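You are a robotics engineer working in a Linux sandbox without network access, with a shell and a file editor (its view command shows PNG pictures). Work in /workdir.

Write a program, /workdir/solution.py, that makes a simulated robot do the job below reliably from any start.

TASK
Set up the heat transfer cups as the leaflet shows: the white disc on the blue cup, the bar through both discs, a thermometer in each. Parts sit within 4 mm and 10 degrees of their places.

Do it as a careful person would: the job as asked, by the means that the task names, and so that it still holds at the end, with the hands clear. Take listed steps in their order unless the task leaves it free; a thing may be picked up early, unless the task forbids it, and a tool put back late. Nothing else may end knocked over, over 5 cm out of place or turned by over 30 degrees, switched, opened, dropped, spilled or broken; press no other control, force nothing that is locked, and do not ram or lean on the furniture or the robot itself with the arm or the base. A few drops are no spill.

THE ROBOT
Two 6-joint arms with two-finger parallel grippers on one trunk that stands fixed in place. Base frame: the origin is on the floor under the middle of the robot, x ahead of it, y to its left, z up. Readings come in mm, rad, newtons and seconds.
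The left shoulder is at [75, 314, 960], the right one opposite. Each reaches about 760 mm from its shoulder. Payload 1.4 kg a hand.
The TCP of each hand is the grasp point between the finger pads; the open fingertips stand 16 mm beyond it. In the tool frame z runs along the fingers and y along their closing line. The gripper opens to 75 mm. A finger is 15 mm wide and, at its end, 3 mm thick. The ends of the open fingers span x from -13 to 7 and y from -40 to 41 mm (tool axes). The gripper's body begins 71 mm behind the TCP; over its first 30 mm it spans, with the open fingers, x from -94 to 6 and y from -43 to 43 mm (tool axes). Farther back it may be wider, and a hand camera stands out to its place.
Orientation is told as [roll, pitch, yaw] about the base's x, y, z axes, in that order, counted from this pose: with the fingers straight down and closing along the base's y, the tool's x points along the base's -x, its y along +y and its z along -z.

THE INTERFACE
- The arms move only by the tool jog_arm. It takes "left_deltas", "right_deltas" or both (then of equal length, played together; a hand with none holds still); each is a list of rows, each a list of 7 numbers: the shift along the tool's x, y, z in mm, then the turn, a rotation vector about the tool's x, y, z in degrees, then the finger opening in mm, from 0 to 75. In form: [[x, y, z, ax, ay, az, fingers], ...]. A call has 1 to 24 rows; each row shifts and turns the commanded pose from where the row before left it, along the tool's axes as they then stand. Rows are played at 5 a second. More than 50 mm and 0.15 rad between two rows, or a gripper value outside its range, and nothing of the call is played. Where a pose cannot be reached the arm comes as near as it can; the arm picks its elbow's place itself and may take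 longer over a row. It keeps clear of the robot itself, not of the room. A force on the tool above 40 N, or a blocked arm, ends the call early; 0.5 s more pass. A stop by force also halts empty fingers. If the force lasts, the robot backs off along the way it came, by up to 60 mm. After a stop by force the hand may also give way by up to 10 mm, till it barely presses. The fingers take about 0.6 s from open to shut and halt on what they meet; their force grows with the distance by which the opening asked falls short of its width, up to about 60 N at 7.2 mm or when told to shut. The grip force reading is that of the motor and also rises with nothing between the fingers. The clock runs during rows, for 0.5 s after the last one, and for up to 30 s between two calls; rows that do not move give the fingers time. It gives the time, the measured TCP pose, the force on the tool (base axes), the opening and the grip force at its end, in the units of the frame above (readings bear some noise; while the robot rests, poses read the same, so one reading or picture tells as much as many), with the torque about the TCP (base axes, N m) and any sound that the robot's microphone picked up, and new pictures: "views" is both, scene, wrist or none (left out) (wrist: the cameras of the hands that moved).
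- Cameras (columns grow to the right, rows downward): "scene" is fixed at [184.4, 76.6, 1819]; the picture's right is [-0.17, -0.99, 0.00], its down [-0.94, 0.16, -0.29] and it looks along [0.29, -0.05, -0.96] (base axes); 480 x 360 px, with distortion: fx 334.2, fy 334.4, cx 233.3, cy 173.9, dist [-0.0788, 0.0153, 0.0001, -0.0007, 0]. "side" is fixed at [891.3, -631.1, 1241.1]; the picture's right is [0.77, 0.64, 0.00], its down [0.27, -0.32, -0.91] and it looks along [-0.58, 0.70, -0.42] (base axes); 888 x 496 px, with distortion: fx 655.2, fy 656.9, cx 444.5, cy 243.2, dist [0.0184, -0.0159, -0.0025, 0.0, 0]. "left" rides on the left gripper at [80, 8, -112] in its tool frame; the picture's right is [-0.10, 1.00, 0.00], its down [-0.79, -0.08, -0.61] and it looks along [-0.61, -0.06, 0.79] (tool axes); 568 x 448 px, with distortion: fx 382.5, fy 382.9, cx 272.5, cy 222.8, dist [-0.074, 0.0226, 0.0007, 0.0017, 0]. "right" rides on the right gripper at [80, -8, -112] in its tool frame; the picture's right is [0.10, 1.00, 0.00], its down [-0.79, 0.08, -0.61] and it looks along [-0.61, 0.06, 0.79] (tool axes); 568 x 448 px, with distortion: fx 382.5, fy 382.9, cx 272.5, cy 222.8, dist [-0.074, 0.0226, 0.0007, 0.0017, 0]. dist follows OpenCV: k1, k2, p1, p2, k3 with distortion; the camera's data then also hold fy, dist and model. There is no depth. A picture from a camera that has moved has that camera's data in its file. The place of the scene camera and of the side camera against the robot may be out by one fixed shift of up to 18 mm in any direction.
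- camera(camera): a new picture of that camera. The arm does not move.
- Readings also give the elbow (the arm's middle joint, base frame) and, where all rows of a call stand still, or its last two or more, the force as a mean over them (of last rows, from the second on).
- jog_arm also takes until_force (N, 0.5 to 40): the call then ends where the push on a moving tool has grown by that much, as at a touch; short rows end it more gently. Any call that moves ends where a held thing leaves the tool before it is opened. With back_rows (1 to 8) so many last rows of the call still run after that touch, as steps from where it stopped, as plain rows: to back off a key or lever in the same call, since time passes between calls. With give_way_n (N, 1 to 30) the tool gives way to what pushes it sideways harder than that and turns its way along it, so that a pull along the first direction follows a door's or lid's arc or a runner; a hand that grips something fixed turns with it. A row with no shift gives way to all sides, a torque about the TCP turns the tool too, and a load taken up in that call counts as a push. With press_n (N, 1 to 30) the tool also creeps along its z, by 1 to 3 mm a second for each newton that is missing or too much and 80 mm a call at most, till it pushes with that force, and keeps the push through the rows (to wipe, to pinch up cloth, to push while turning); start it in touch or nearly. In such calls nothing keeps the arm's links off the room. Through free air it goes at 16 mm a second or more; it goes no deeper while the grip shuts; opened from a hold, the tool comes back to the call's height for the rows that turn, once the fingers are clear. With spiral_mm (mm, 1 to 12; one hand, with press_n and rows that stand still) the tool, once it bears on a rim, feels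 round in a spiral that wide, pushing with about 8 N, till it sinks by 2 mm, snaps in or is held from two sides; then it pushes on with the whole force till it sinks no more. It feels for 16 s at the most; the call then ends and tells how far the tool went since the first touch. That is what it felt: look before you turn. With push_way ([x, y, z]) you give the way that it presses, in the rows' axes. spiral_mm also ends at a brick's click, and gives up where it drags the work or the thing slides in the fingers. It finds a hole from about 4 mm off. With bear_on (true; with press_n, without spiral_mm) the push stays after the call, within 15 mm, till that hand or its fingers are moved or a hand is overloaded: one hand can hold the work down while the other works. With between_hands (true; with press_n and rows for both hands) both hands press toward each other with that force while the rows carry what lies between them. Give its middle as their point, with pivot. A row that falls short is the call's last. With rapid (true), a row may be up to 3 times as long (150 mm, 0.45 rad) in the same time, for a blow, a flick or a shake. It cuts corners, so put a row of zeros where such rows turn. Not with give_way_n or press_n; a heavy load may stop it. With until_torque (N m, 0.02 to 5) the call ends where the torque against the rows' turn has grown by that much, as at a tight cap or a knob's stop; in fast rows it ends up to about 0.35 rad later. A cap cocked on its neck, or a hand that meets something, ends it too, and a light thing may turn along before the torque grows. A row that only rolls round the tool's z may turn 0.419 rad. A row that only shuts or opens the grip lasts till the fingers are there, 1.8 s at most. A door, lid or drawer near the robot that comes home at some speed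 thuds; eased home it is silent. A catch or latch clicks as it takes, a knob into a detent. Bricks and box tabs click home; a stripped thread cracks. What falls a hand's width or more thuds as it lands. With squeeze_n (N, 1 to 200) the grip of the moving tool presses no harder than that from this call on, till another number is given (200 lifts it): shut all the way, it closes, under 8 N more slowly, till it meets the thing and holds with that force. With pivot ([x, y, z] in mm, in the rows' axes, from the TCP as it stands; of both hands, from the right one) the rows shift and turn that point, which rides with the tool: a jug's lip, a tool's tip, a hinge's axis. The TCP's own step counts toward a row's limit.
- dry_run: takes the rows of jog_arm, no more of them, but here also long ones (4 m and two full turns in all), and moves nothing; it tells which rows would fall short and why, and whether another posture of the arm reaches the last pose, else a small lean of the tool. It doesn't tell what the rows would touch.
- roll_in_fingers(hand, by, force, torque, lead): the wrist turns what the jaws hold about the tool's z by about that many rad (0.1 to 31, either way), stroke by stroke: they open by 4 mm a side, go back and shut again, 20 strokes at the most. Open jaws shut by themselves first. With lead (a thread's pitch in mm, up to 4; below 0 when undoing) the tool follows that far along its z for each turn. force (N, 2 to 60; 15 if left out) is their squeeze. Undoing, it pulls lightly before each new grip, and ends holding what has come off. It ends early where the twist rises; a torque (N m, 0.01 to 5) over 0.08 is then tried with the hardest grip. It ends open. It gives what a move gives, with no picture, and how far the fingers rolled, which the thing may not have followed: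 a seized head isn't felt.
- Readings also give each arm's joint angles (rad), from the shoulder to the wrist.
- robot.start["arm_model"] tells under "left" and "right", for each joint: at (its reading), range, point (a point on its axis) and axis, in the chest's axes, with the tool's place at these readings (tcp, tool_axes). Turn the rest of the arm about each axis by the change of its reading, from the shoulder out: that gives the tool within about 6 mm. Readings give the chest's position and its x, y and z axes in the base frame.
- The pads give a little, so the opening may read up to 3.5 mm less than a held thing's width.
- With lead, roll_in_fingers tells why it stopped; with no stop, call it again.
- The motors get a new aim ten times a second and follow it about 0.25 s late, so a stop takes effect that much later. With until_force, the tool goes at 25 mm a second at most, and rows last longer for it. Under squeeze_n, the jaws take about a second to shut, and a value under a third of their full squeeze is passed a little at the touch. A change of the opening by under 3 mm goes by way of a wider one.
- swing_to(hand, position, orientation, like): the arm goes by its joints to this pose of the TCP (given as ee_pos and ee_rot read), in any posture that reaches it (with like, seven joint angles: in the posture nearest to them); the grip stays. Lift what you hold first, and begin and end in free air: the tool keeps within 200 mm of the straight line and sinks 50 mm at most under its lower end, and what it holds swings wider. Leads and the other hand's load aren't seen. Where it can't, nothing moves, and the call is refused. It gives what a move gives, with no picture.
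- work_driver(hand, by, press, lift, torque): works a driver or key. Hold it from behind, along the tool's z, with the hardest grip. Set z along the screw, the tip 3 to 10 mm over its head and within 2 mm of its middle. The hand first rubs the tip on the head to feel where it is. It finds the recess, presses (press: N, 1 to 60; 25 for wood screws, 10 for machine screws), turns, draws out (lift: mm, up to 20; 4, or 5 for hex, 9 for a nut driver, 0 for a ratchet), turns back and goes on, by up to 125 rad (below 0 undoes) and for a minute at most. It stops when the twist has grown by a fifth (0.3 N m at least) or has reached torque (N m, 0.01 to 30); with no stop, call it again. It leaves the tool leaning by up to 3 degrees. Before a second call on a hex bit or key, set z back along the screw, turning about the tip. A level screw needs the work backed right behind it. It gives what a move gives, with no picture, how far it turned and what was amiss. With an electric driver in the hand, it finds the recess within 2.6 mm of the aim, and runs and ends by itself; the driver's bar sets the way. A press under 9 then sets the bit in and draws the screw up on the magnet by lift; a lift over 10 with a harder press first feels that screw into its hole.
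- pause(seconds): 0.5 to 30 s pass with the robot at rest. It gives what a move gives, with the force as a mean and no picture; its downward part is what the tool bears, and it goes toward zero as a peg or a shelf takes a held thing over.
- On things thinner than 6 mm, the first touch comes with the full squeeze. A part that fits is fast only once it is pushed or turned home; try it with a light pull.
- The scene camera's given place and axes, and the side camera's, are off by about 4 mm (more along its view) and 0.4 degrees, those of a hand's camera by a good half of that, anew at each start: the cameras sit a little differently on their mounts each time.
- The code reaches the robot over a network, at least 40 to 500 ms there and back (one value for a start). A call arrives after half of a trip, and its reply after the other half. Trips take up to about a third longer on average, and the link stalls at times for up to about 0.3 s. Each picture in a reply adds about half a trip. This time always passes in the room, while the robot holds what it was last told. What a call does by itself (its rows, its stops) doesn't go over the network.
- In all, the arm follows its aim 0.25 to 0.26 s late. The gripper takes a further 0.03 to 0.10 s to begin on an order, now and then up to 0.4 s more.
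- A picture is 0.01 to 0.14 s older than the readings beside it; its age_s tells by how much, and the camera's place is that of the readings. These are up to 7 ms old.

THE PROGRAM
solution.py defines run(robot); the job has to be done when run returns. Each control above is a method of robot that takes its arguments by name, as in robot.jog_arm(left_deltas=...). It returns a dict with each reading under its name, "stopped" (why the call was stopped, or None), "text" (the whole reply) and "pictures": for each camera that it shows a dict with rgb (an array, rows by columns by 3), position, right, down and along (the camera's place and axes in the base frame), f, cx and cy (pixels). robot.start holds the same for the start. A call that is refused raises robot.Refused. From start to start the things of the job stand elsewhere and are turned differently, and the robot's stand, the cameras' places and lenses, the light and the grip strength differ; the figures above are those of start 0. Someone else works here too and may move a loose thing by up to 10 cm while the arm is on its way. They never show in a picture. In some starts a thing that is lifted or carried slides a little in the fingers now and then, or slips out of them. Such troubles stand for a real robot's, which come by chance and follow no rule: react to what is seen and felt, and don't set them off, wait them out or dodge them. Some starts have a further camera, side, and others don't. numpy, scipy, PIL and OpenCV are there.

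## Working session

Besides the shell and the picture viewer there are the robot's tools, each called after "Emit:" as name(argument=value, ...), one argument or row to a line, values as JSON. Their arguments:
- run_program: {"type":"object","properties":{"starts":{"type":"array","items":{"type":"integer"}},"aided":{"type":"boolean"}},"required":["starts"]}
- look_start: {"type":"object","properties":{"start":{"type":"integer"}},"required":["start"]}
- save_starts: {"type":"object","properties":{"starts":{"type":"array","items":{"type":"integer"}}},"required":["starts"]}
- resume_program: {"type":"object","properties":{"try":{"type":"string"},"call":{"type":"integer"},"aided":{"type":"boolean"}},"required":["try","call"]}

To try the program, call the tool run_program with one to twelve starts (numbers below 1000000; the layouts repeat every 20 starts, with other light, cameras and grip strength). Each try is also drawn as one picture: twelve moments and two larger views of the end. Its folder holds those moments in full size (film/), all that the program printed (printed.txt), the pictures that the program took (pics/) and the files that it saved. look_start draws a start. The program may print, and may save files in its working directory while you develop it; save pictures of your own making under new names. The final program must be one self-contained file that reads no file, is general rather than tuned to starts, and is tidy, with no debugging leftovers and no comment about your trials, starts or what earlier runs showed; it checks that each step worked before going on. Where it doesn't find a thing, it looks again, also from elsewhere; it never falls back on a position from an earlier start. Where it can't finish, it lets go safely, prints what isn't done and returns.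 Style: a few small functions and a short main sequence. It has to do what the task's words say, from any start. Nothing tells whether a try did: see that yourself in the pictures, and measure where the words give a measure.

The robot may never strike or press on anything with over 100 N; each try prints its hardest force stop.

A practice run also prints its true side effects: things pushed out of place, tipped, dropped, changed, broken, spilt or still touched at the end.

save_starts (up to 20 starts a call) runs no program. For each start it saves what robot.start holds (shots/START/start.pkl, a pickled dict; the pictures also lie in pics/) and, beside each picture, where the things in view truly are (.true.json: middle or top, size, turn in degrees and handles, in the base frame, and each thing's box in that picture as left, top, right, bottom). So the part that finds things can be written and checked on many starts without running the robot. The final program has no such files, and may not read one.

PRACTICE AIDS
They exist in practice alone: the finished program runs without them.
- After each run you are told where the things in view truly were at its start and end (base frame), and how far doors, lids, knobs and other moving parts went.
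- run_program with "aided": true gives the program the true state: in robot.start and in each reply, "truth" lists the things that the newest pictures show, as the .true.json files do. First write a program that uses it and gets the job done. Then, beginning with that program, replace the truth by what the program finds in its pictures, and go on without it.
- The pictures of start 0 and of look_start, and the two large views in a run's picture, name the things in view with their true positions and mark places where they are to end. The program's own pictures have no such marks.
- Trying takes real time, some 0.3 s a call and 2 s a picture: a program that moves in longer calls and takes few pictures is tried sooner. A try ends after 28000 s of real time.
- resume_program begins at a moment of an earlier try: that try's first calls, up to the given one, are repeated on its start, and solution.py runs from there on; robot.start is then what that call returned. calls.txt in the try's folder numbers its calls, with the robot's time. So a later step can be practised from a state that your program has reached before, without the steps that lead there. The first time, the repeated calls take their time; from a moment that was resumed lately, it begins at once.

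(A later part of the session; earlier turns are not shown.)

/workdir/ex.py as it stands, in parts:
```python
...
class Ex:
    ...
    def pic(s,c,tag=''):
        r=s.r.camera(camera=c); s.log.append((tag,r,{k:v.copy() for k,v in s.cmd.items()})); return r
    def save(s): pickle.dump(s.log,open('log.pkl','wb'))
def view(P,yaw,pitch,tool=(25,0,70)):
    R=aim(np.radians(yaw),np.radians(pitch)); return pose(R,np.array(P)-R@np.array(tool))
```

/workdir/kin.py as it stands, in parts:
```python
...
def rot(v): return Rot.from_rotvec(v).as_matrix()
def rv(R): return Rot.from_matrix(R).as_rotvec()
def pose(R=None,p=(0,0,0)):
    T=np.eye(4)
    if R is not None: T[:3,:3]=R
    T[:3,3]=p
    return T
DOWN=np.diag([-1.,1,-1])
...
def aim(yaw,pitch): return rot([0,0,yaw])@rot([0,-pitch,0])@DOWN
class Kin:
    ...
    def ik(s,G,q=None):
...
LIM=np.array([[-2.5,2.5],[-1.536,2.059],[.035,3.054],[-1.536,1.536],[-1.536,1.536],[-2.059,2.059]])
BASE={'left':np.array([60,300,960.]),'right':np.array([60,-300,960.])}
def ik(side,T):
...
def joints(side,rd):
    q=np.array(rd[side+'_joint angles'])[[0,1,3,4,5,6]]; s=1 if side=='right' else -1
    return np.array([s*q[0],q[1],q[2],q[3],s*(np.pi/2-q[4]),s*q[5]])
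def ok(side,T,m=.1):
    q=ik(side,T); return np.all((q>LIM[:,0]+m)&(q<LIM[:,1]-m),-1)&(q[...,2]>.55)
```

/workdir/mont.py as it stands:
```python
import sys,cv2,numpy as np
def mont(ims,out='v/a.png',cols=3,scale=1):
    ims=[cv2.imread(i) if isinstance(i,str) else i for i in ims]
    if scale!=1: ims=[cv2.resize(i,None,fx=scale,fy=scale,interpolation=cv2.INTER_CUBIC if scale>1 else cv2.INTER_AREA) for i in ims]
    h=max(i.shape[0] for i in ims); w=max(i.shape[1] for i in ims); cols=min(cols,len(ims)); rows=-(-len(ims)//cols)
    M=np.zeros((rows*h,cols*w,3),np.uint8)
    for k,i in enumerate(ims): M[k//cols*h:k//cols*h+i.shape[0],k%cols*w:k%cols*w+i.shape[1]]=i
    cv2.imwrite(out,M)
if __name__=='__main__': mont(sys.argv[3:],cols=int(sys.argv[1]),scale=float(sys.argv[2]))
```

View /workdir/v/a.png

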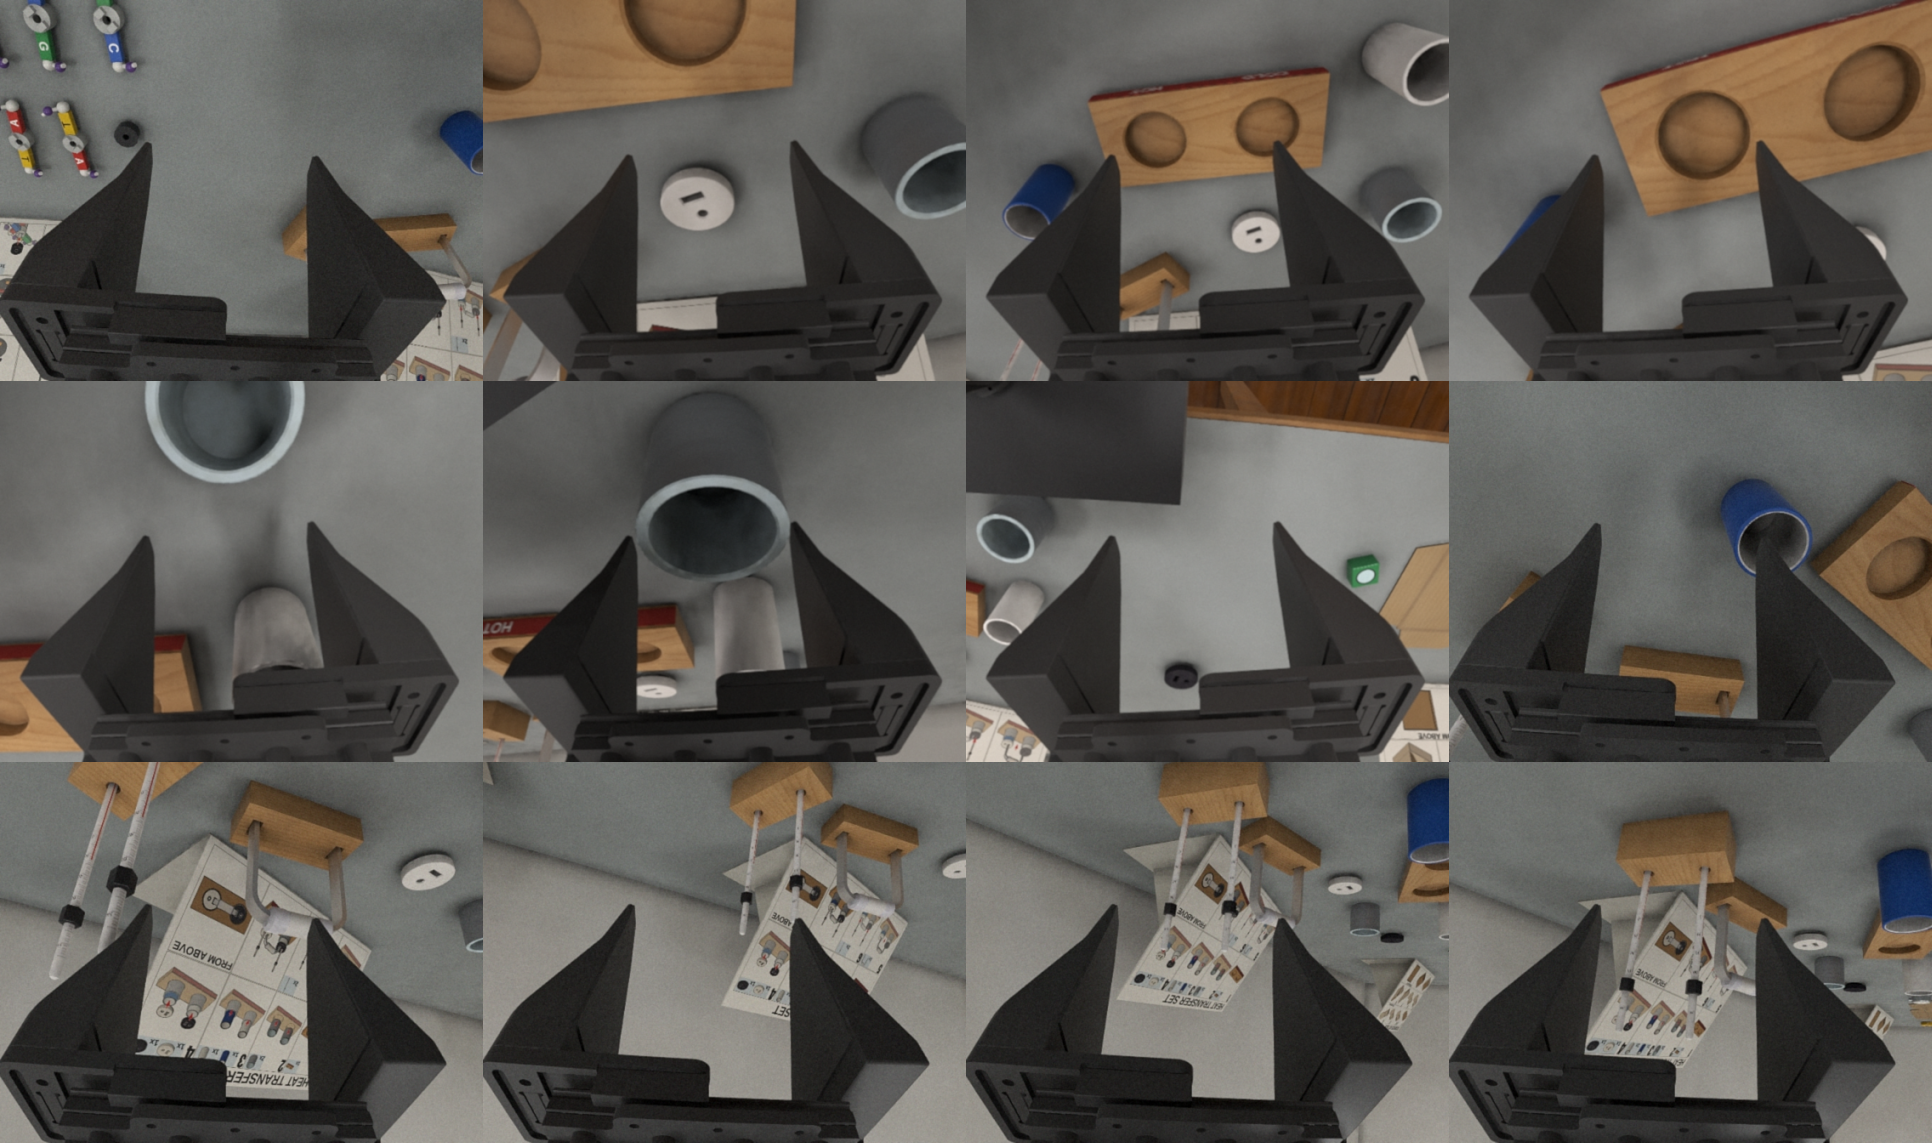

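```bash
cd /workdir; cat >> kin.py <<'E'
def fk(side,q):
    a,q2,q4,q5,g,roll=q
    A=rot([0,0,a]); U=A@rot([0,q2,0]); F=U@rot([0,q4-np.pi/2,0]); W=F@rot([0,q5,0])
    R=W@rot([0,0,g])@np.array([[0,0,1.],[0,1,0],[-1,0,0]])@rot([0,0,roll])
    return pose(R,BASE[side]+20*A[:,0]+264*U[:,2]+F@[245,0,60]+74*W[:,0]+R@[44,0,166.3])
E
cat >> ex.py <<'E'
def jgo(s,h,qs,op=None,tag='',quiet=False,**kw):
    if op is not None: s.op[h]=op
    rows=[];A=s.cmd[h]
    for q in qs:
        G=fk(h,q); D=np.linalg.inv(A)@G; rows.append([*map(float,D[:3,3]),*map(float,np.degrees(rv(D[:3,:3]))),s.op[h]]); A=G
    for i in range(0,len(rows),24): s.last=s.r.jog_arm(**{h+'_deltas':rows[i:i+24]},**kw)
    s.cmd[h]=A; s.log.append((tag,s.last,{k:v.copy() for k,v in s.cmd.items()}))
    if 'short' in s.last['text'] or s.last['stopped']: print('!!',s.last['stopped'],[l for l in s.last['text'].split('\n') if 'short' in l])
def jto(s,h,G,**kw):
    q0=ik(h,s.cmd[h]); q1=ik(h,G) if G.ndim==2 else G
    assert np.all(q1>LIM[:,0]+.02) and np.all(q1<LIM[:,1]-.02),q1
    n=int(np.ceil(np.abs(q1-q0).sum()/.12))+1
    s.jgo(h,[q0+(q1-q0)*(i+1)/n for i in range(n)],**kw)
Ex.jgo=jgo;Ex.jto=jto
E
cat > solution.py <<'E'
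import sys,os
sys.path.insert(0,'/workdir')
from ex import *
def run(robot):
    e=Ex(robot); h='left'
    e.jto('right',pose(aim(0,0),(250,-450,990)))
    G=view((372,40,764),-35,10,(20,0,110))
    r=robot.swing_to(hand=h,position=G[:3,3].tolist(),orientation=Rot.from_matrix(G[:3,:3]@DOWN).as_euler('xyz').tolist()); e.last=r; e.cmd[h]=G
    q0=ik(h,G)
    def show(t): print(t,np.degrees(joints(h,e.last)-q0),e.last['time'])
    show('swing')
    for i in range(3): e.last=robot.pause(seconds=.5); show('pause')
    e.jgo(h,[q0]); show('zero')
    for j in range(6):
        out=[]
        seq=np.radians([1,2,3,4,5,5.3,5.6,5.9,6.2,5,4,3,2,1,0,-.3,-.6,-.9,-2,0])*[.3,.5,.5,1,1,1][j]
        for k,d in enumerate(seq):
            q=q0.copy(); q[j]+=d
            e.jgo(h,[q,q],views='wrist' if k in(4,8,14,18) else 'none',tag=f'j{j}')
            out.append(np.degrees(joints(h,e.last)-q0)[j])
        print('J',j,' '.join(f'{a:.2f}>{b:.2f}' for a,b in zip(np.degrees(seq),out))); show('all')
    e.save()
E
python3 -c "
from kin import *
q=np.array([.3,.5,1.2,.7,.3,-.8]);print(ik('left',fk('left',q)))"
```

```text
[ 0.3  0.5  1.2  0.7  0.3 -0.8]
```

Emit:
run_program(
  starts=[38],
)

```text
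start 38: the program ran to its end; ended at 175 s after 126 calls; force stops 0; side effects: none; picture: runs/005_start38/film.png
truly, at the start (base frame, mm): weighted cup holder middle [372.0, 40.0, 752.0], turned -109.0 degrees; small sleeve middle [534.0, 194.0, 770.0], turned -177.0 degrees; small white cup middle [375.0, 219.0, 777.0], turned -141.0 degrees; small black disc middle [539.0, 445.0, 749.0], turned -106.0 degrees; small sleeve middle [244.0, 250.0, 770.0], turned 71.0 degrees; small blue cup middle [354.0, -152.0, 777.0], turned 95.0 degrees; small white disc middle [520.0, 33.0, 749.0], turned 178.0 degrees; small wrapped bar middle [548.0, -147.0, 812.0], turned -81.0 degrees; short thermometer middle [505.0, -302.0, 848.0], turned -113.0 degrees; short thermometer middle [565.0, -325.0, 848.0], turned -113.0 degrees; green and blue rung middle [245.0, -590.0, 753.0], turned -176.0 degrees; thumb nut middle [385.0, -590.0, 749.0], turned -90.0 degrees; green and blue rung middle [245.0, -665.0, 753.0], turned -4.0 degrees; red and yellow rung middle [400.0, -665.0, 753.0], turned 3.0 degrees; drilled block middle [535.0, -311.0, 762.0], turned -113.0 degrees; red and yellow rung middle [245.0, -740.0, 753.0], turned 6.0 degrees
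truly, at the end (base frame, mm): weighted cup holder middle [372.0, 40.0, 752.0], turned -109.0 degrees; small sleeve middle [534.0, 194.0, 770.0], turned -177.0 degrees; small white cup middle [375.0, 219.0, 777.0], turned -141.0 degrees; small black disc middle [539.0, 445.0, 749.0], turned -106.0 degrees; small sleeve middle [244.0, 250.0, 770.0], turned 71.0 degrees; small blue cup middle [354.0, -152.0, 777.0], turned 95.0 degrees; small white disc middle [520.0, 33.0, 749.0], turned 178.0 degrees; small wrapped bar middle [548.0, -147.0, 812.0], turned -81.0 degrees; short thermometer middle [505.0, -302.0, 848.0], turned -113.0 degrees; short thermometer middle [565.0, -325.0, 848.0], turned -113.0 degrees; green and blue rung middle [245.0, -590.0, 753.0], turned -176.0 degrees; bar stand middle [548.0, -147.0, 755.0], turned -81.0 degrees; thumb nut middle [385.0, -590.0, 749.0], turned -90.0 degrees; green and blue rung middle [245.0, -665.0, 753.0], turned -4.0 degrees; red and yellow rung middle [400.0, -665.0, 753.0], turned 3.0 degrees; red and yellow rung middle [245.0, -740.0, 753.0], turned 6.0 degrees
swing [-0.07 -0.37  1.7   2.82 -0.51 -2.94] 3.2
pause [-0.19 -0.37  0.89  0.64 -0.39 -0.65] 4.7
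pause [-0.19 -0.37  0.84  0.64 -0.39 -0.65] 6.1
pause [-0.19 -0.37  0.84  0.64 -0.39 -0.65] 7.5
zero [-0.19 -0.37  0.84  0.64 -0.39 -0.65] 8.6
J 0 0.30>0.04 0.60>0.33 0.90>0.73 1.20>0.96 1.50>1.25 1.59>1.25 1.68>1.36 1.77>1.42 1.86>1.53 1.50>1.42 1.20>1.25 0.90>1.13 0.60>0.84 0.30>0.62 0.00>0.21 -0.09>0.16 -0.18>0.16 -0.27>0.04 -0.60>-0.36 0.00>-0.19
all [-0.19 -0.25  0.44  0.13 -0.39 -0.25] 36.6
J 1 0.50>-0.25 1.00>-0.25 1.50>0.21 2.00>0.84 2.50>1.35 2.65>1.41 2.80>1.75 2.95>1.75 3.10>1.81 2.50>1.81 2.00>1.75 1.50>1.75 1.00>1.75 0.50>1.75 0.00>1.64 -0.15>1.64 -0.30>1.52 -0.45>1.24 -1.00>0.21 0.00>0.21
all [-0.19  0.21  0.21  0.13 -0.39 -0.25] 64.2
J 2 0.50>0.21 1.00>0.32 1.50>0.72 2.00>1.12 2.50>1.64 2.65>1.81 2.80>2.21 2.95>2.33 3.10>2.33 2.50>2.33 2.00>2.33 1.50>2.21 1.00>1.81 0.50>1.52 0.00>0.84 -0.15>0.61 -0.30>0.55 -0.45>0.21 -1.00>0.21 0.00>0.21
all [-0.07  0.21  0.21  0.13 -0.28 -0.25] 91.9
J 3 1.00>0.13 2.00>1.39 3.00>2.42 4.00>3.51 5.00>4.19 5.30>4.71 5.60>4.82 5.90>5.11 6.20>5.63 5.00>5.11 4.00>4.19 3.00>3.33 2.00>2.30 1.00>1.39 0.00>0.64 -0.30>0.30 -0.60>-0.10 -0.90>-0.39 -2.00>-1.36 0.00>-1.08
all [-0.07  0.15  0.15 -1.08 -0.28 -0.25] 119.5
J 4 1.00>0.18 2.00>1.10 3.00>2.02 4.00>3.10 5.00>4.08 5.30>4.42 5.60>4.71 5.90>4.99 6.20>5.40 5.00>5.28 4.00>4.88 3.00>3.68 2.00>2.59 1.00>1.61 0.00>0.58 -0.30>0.58 -0.60>0.12 -0.90>-0.28 -2.00>-1.31 0.00>-0.91
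all [ 0.04  0.15  0.21 -0.16 -0.91 -0.25] 147.1
J 5 1.00>0.55 2.00>1.18 3.00>2.16 4.00>3.36 5.00>4.56 5.30>4.68 5.60>5.14 5.90>5.14 6.20>5.65 5.00>5.37 4.00>4.56 3.00>3.48 2.00>2.67 1.00>1.64 0.00>0.78 -0.30>0.15 -0.60>-0.02 -0.90>-0.13 -2.00>-1.45 0.00>-0.54
all [ 0.04  0.03  0.15 -0.16 -0.39 -0.54] 174.7
```

```bash
cd /workdir; python3 - <<'E'
import re
s=open('ex.py').read()
s=s.replace("s.jgo(h,[q0+(q1-q0)*(i+1)/n for i in range(n)],**kw)","s.jgo(h,[q0+(q1-q0)*(i+1)/n for i in range(n)]+[q1]*5,**kw)")
open('ex.py','w').write(s)
E
cat > plan1.py <<'E'
from ex import *
V=[('right',pose(aim(0,0),(250,-450,990)),''),
('left',view((520,33,759),-30,20,(15,0,170)),''),
('left',view((520,33,759),-30,10,(15,0,45)),'wdisc'),
('left',view((520,33,759),-55,30,(10,0,40)),'wdisc'),
('left',view((520,33,759),-30,20,(15,0,150)),''),
('left',view((375,219,800),-30,0,(20,0,110)),''),
('left',view((375,219,800),-30,0,(25,0,50)),'wcup'),
('left',view((375,219,790),-30,30,(15,0,70)),'wcup'),
('left',view((375,219,800),-30,0,(20,0,110)),''),
('left',view((534,194,790),-10,15,(15,0,110)),''),
('left',view((534,194,790),-10,15,(20,0,45)),'sleeve'),
('left',view((534,194,790),-10,15,(15,0,110)),''),
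('left',view((539,445,759),10,15,(15,0,140)),''),
('left',view((539,445,759),10,15,(15,0,40)),'kdisc'),
('left',view((539,445,759),30,35,(10,0,40)),'kdisc'),
('left',view((539,445,759),10,15,(15,0,140)),'')]
rng=np.random.default_rng(1)
def holder(h,n):
    k=0
    while k<n:
        a=np.degrees(np.arctan2(40-BASE[h][1],312))
        G=view((372,40,764),a+rng.uniform(-80,80),rng.uniform(-5,40),(rng.uniform(0,30),rng.uniform(-20,20),rng.uniform(100,170)))
        if ok(h,G) and G[2,3]>890 and (h=='left' or G[1,3]>-40): k+=1; V.append((h,G,'holder'))
holder('left',16)
V+=[('left',pose(aim(0,0),(250,450,990)),''),
('right',view((354,-152,800),20,0,(25,0,120)),''),
('right',view((354,-152,800),20,0,(25,0,50)),'bcup'),
('right',view((354,-152,800),20,0,(25,0,120)),'')]
holder('right',10)
V+=[('right',view((548,-147,830),20,30,(-10,0,130)),'bar'),
('right',view((548,-147,810),10,30,(0,0,90)),'bar'),
('right',view((548,-147,790),20,15,(5,0,125)),'bar'),
('right',pose(aim(0,.5),(400,-200,920)),''),
('right',view((505,-302,880),10,45,(0,0,130)),'th'),
('right',view((505,-302,920),20,55,(0,0,70)),'th'),
('right',view((505,-302,830),20,35,(0,0,100)),'th'),
('right',pose(aim(0,.2),(380,-200,950)),''),
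('right',pose(aim(1.2,.5),(400,-60,960)),''),
('left',view((400,-60,1010),-75,55,(20,0,130)),'hand'),
('right',pose(aim(0,.5),(400,-60,960)),''),
('left',view((400,-60,1010),-75,55,(20,0,130)),'hand'),
]
if __name__=='__main__':
    for h,G,t in V: print(h[0],t,ok(h,G,.03),G[:3,3].round(0),end='; ')
E
python3 plan1.py
cat > solution.py <<'E'
import sys,os
sys.path.insert(0,'/workdir')
from plan1 import *
def run(robot):
    e=Ex(robot)
    for h,G,t in V: e.jto(h,G,tag=t,views='wrist' if t else 'none')
    for op in(50,25,0):
        e.jgo('right',[ik('right',e.cmd['right'])]*5,op=op,tag='op',views='wrist'); e.pic('left','hand')
    e.pic('side','hand')
    e.save()
E
```

```text
r  True [ 250. -450.  990.]; l  True [482.  55. 924.]; l wdisc False [526.  30. 806.]; l wdisc True [513.  42. 799.]; l  True [488.  52. 905.]; l  True [392. 209. 910.]; l wcup True [397. 206. 850.]; l wcup True [356. 230. 858.]; l  True [392. 209. 910.]; l  True [520. 196. 900.]; l sleeve True [542. 193. 839.]; l  True [520. 196. 900.]; l  True [518. 441. 898.]; l kdisc True [543. 446. 802.]; l kdisc True [526. 438. 798.]; l  True [518. 441. 898.]; l holder True [364.  21. 932.]; l holder True [325.  57. 925.]; l holder True [380.  20. 907.]; l holder True [306.  71. 906.]; l holder True [359.  68. 921.]; l holder True [362.  32. 932.]; l holder True [377.  55. 907.]; l holder True [380.  86. 922.]; l holder True [381.  50. 924.]; l holder True [388.  27. 915.]; l holder True [357.  39. 922.]; l holder True [364.  26. 913.]; l holder True [368.  56. 896.]; l holder True [352.  63. 920.]; l holder True [347.  32. 900.]; l holder True [396.  67. 895.]; l  True [250. 450. 990.]; r  True [ 377. -143.  920.]; r bcup True [ 377. -143.  850.]; r  True [ 377. -143.  920.]; r holder True [359.  49. 935.];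 r holder True [367.  34. 892.]; r holder True [369.  28. 926.]; r holder True [329.  23. 926.]; r holder True [357.  28. 909.]; r holder True [298.  -0. 899.]; r holder True [352.  29. 892.]; r holder True [385. -10. 906.]; r holder True [344.  34. 892.]; r holder True [344.  36. 890.]; r bar True [ 479. -172.  938.]; r bar True [ 504. -155.  888.]; r bar True [ 522. -156.  912.]; r  True [ 400. -200.  920.]; r th True [ 414. -318.  972.]; r th True [ 451. -322.  960.]; r th True [ 451. -322.  912.]; r  True [ 380. -200.  950.]; r  True [400. -60. 960.]; l hand True [ 375.   32. 1101.]; r  True [400. -60. 960.]; l hand True [ 375.   32. 1101.]; 
```

```bash
cd /workdir; sed -i 's/-30,10,(15,0,45)/-30,16,(15,0,45)/; s/-75,55,(20,0,130)/-75,65,(20,0,150)/g' plan1.py; python3 plan1.py | tr ';' '\n' | grep -c False; cat ex.py | grep -n "def pic"
```

```text
0
22:    def pic(s,c,tag=''):
```

Emit:
run_program(
  starts=[58],
)

```text
start 58: the program ran to its end; ended at 338 s after 85 calls; force stops 0; side effects: none; picture: runs/006_start58/film.png
truly, at the start (base frame, mm): weighted cup holder middle [372.0, 40.0, 752.0], turned -109.0 degrees; small sleeve middle [534.0, 194.0, 770.0], turned -177.0 degrees; small white cup middle [375.0, 219.0, 777.0], turned -141.0 degrees; small black disc middle [539.0, 445.0, 749.0], turned -106.0 degrees; small sleeve middle [244.0, 250.0, 770.0], turned 71.0 degrees; small blue cup middle [354.0, -152.0, 777.0], turned 95.0 degrees; small white disc middle [520.0, 33.0, 749.0], turned 178.0 degrees; small wrapped bar middle [548.0, -147.0, 812.0], turned -81.0 degrees; short thermometer middle [505.0, -302.0, 848.0], turned -113.0 degrees; short thermometer middle [565.0, -325.0, 848.0], turned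 -113.0 degrees; green and blue rung middle [245.0, -590.0, 753.0], turned -176.0 degrees; thumb nut middle [385.0, -590.0, 749.0], turned -90.0 degrees; green and blue rung middle [245.0, -665.0, 753.0], turned -4.0 degrees; red and yellow rung middle [400.0, -665.0, 753.0], turned 3.0 degrees; drilled block middle [535.0, -311.0, 762.0], turned -113.0 degrees; red and yellow rung middle [245.0, -740.0, 753.0], turned 6.0 degrees
truly, at the end (base frame, mm): weighted cup holder middle [372.0, 40.0, 752.0], turned -109.0 degrees; small sleeve middle [534.0, 194.0, 770.0], turned -177.0 degrees; small white cup middle [375.0, 219.0, 777.0], turned -141.0 degrees; small black disc middle [539.0, 445.0, 749.0], turned -106.0 degrees; small sleeve middle [244.0, 250.0, 770.0], turned 71.0 degrees; small blue cup middle [354.0, -152.0, 777.0], turned 95.0 degrees; small white disc middle [520.0, 33.0, 749.0], turned 178.0 degrees; small wrapped bar middle [548.0, -147.0, 812.0], turned -81.0 degrees; short thermometer middle [505.0, -302.0, 848.0], turned -113.0 degrees; short thermometer middle [565.0, -325.0, 848.0], turned -113.0 degrees; bar stand middle [548.0, -147.0, 755.0], turned -81.0 degrees; drilled block middle [535.0, -311.0, 762.0], turned -113.0 degrees; heat transfer leaflet middle [764.0, -41.0, 873.0], turned -107.0 degrees
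```

```bash
cd /workdir; cat > dat.py <<'E'
from ex import *
from mont import mont
def pics(run):
    L=pickle.load(open(f'runs/{run}/log.pkl','rb')); out=[];last=None
    for t,r,c in L[1:]:
        if 'time' in r: last=r
        for k,p in r['pictures'].items(): out.append((t,k,p,last))
    return out
E
python3 -c "
from dat import *
P=pics('006_start58'); print([(i,p[0]) for i,p in enumerate(P) if p[0]!='holder'])
mont([p[2]['rgb'][:330,60:500,::-1] for p in P if p[0] in('wdisc','wcup','sleeve','kdisc','bcup')],cols=4,scale=1.1)
mont([p[2]['rgb'][...,::-1] for p in P if p[0] in('bar','th')],'v/b.png',cols=3,scale=1.1)
"
```

```text
[(0, 'wdisc'), (1, 'wdisc'), (2, 'wcup'), (3, 'wcup'), (4, 'sleeve'), (5, 'kdisc'), (6, 'kdisc'), (23, 'bcup'), (34, 'bar'), (35, 'bar'), (36, 'bar'), (37, 'th'), (38, 'th'), (39, 'th'), (40, 'hand'), (41, 'hand'), (42, 'op'), (43, 'hand'), (44, 'op'), (45, 'hand'), (46, 'op'), (47, 'hand'), (48, 'hand')]
```

View /workdir/v/a.png

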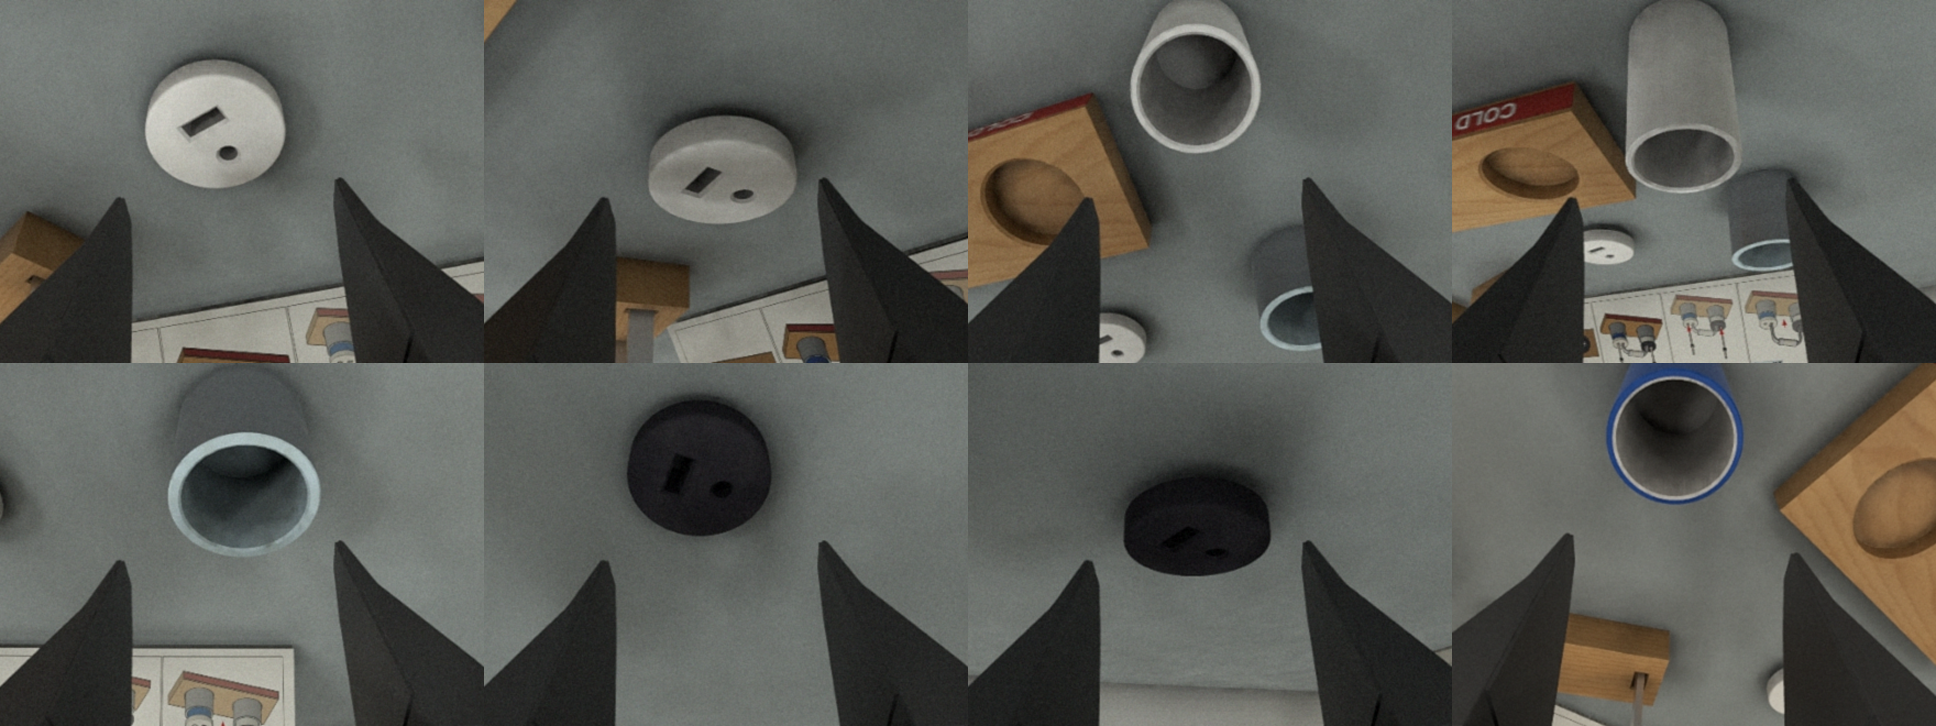

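View /workdir/v/b.png

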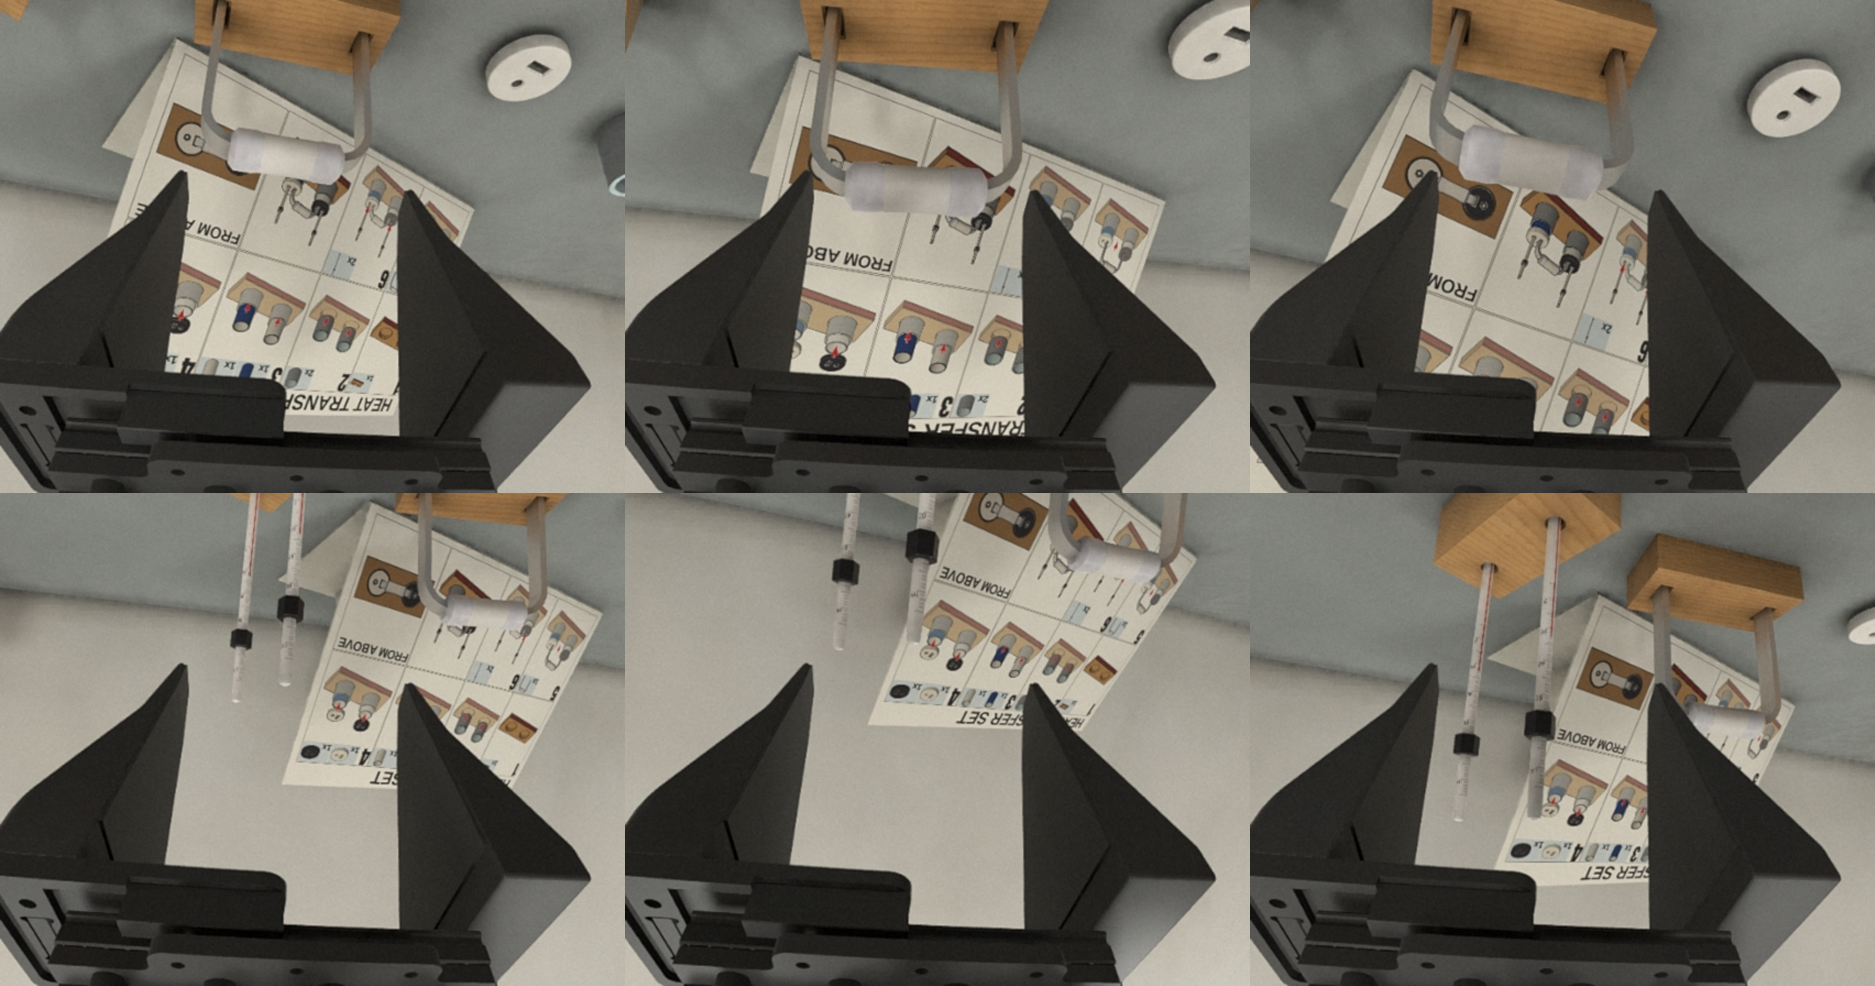

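```bash
cd /workdir; python3 -c "
from dat import *
P=pics('006_start58')
mont([P[i][2]['rgb'][:448,:568,::-1] for i in(40,41,47,42,44,46)],cols=3,scale=1.1)
print(P[48][2]['rgb'].shape)
"
```

```text
(496, 888, 3)
```

View /workdir/v/a.png

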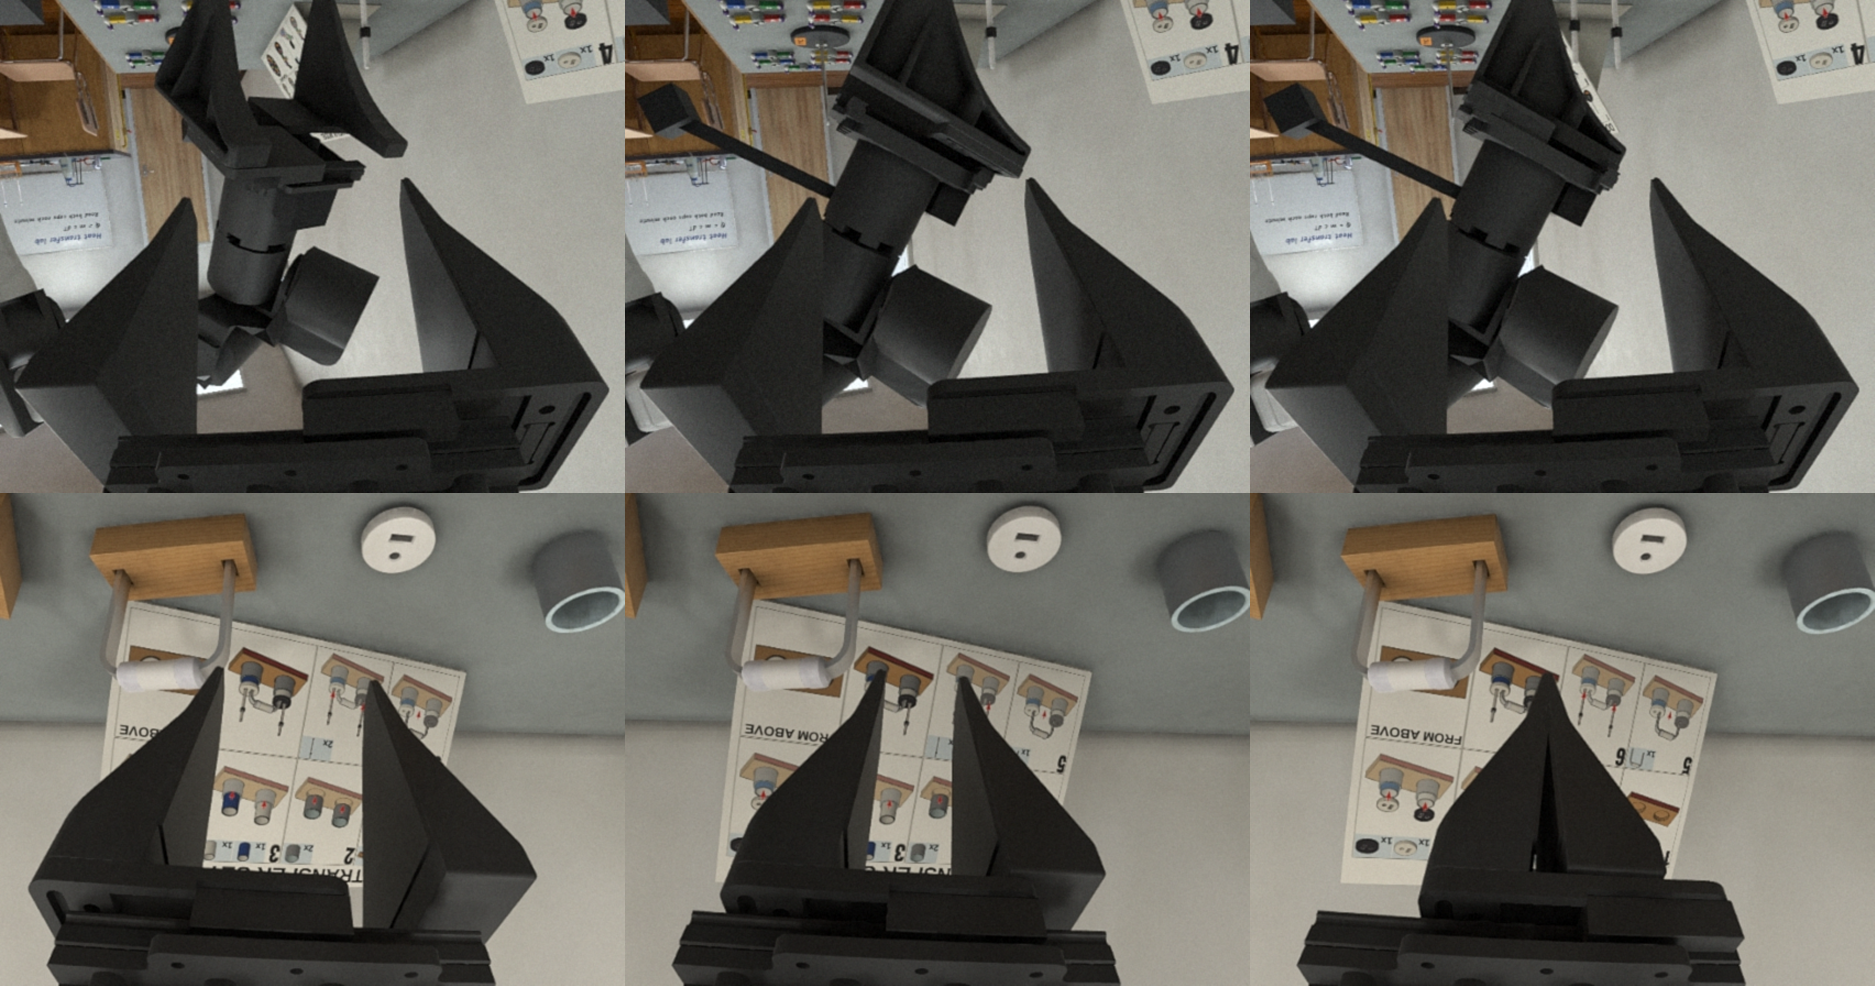

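```bash
cd /workdir; python3 -c "
from dat import *
import cv2
P=pics('006_start58')
def mount(p,rd,h): return np.linalg.inv(pose(rpy(rd[h+'_ee_rot']),rd[h+'_ee_pos']))@pose(np.array([p['right'],p['down'],p['along']]).T,p['position'])
p=P[42][2];C=mount(p,P[42][3],'right')
def ray(u):
    K=np.array([[p['f'],0,p['cx']],[0,p['fy'],p['cy']],[0,0,1]]); x=cv2.undistortPoints(np.array([[u]],float),K,p['dist'])[0,0]; return C[:3,:3]@np.r_[x,1]
def tri(obs,s):
    A=np.zeros((3,3));b=np.zeros(3)
    for op,u in obs:
        d=ray(u);d/=np.linalg.norm(d);M=np.eye(3)-np.outer(d,d);A+=M;b+=M@(C[:3,3]-[0,s*op/2,0])
    return np.linalg.solve(A,b)
f=lambda x,y,k:((x-625*k)/1.1,(y-493)/1.1)
g=lambda x,y:((x-625)/1.1,(y-493)/1.1)
print('tipL',tri([(50,f(220,668,0)),(25,f(883,671,1))],-1))
print('cornerR',tri([(50,f(536,877,0)),(25,f(1105,874,1)),(0,f(1666,871,2))],1))
print('cornerL',tri([(50,f(29,881,0)),(25,f(721,887,1)),(0,f(1420,893,2))],-1))
print('kneeL',tri([(50,f(77,801,0)),(25,f(762,806,1)),(0,f(1452,811,2))],-1))
print('innerL',tri([(50,f(160,826,0)),(25,f(846,828,1))],-1))
print('innerR',tri([(50,f(431,847,0)),(25,f(1000,846,1))],1))
# grid overlay
ims=[]
for i,op in((37,75),(42,50),(46,0)):
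    im=cv2.resize(P[i][2]['rgb'][...,::-1],None,fx=1.6,fy=1.6); im=np.clip(im*1.8,0,255).astype(np.uint8); ims.append(im[200:,:])
mont(ims[::2],cols=2)
"
```

```text
tipL [11.11 -3.36 11.9 ]
cornerR [ 11.95  20.81 -62.66]
cornerL [ 11.59 -25.04 -69.98]
kneeL [ 15.4  -22.06 -53.92]
innerL [ 10.59  -5.71 -54.26]
innerR [  7.8    2.16 -53.53]
```

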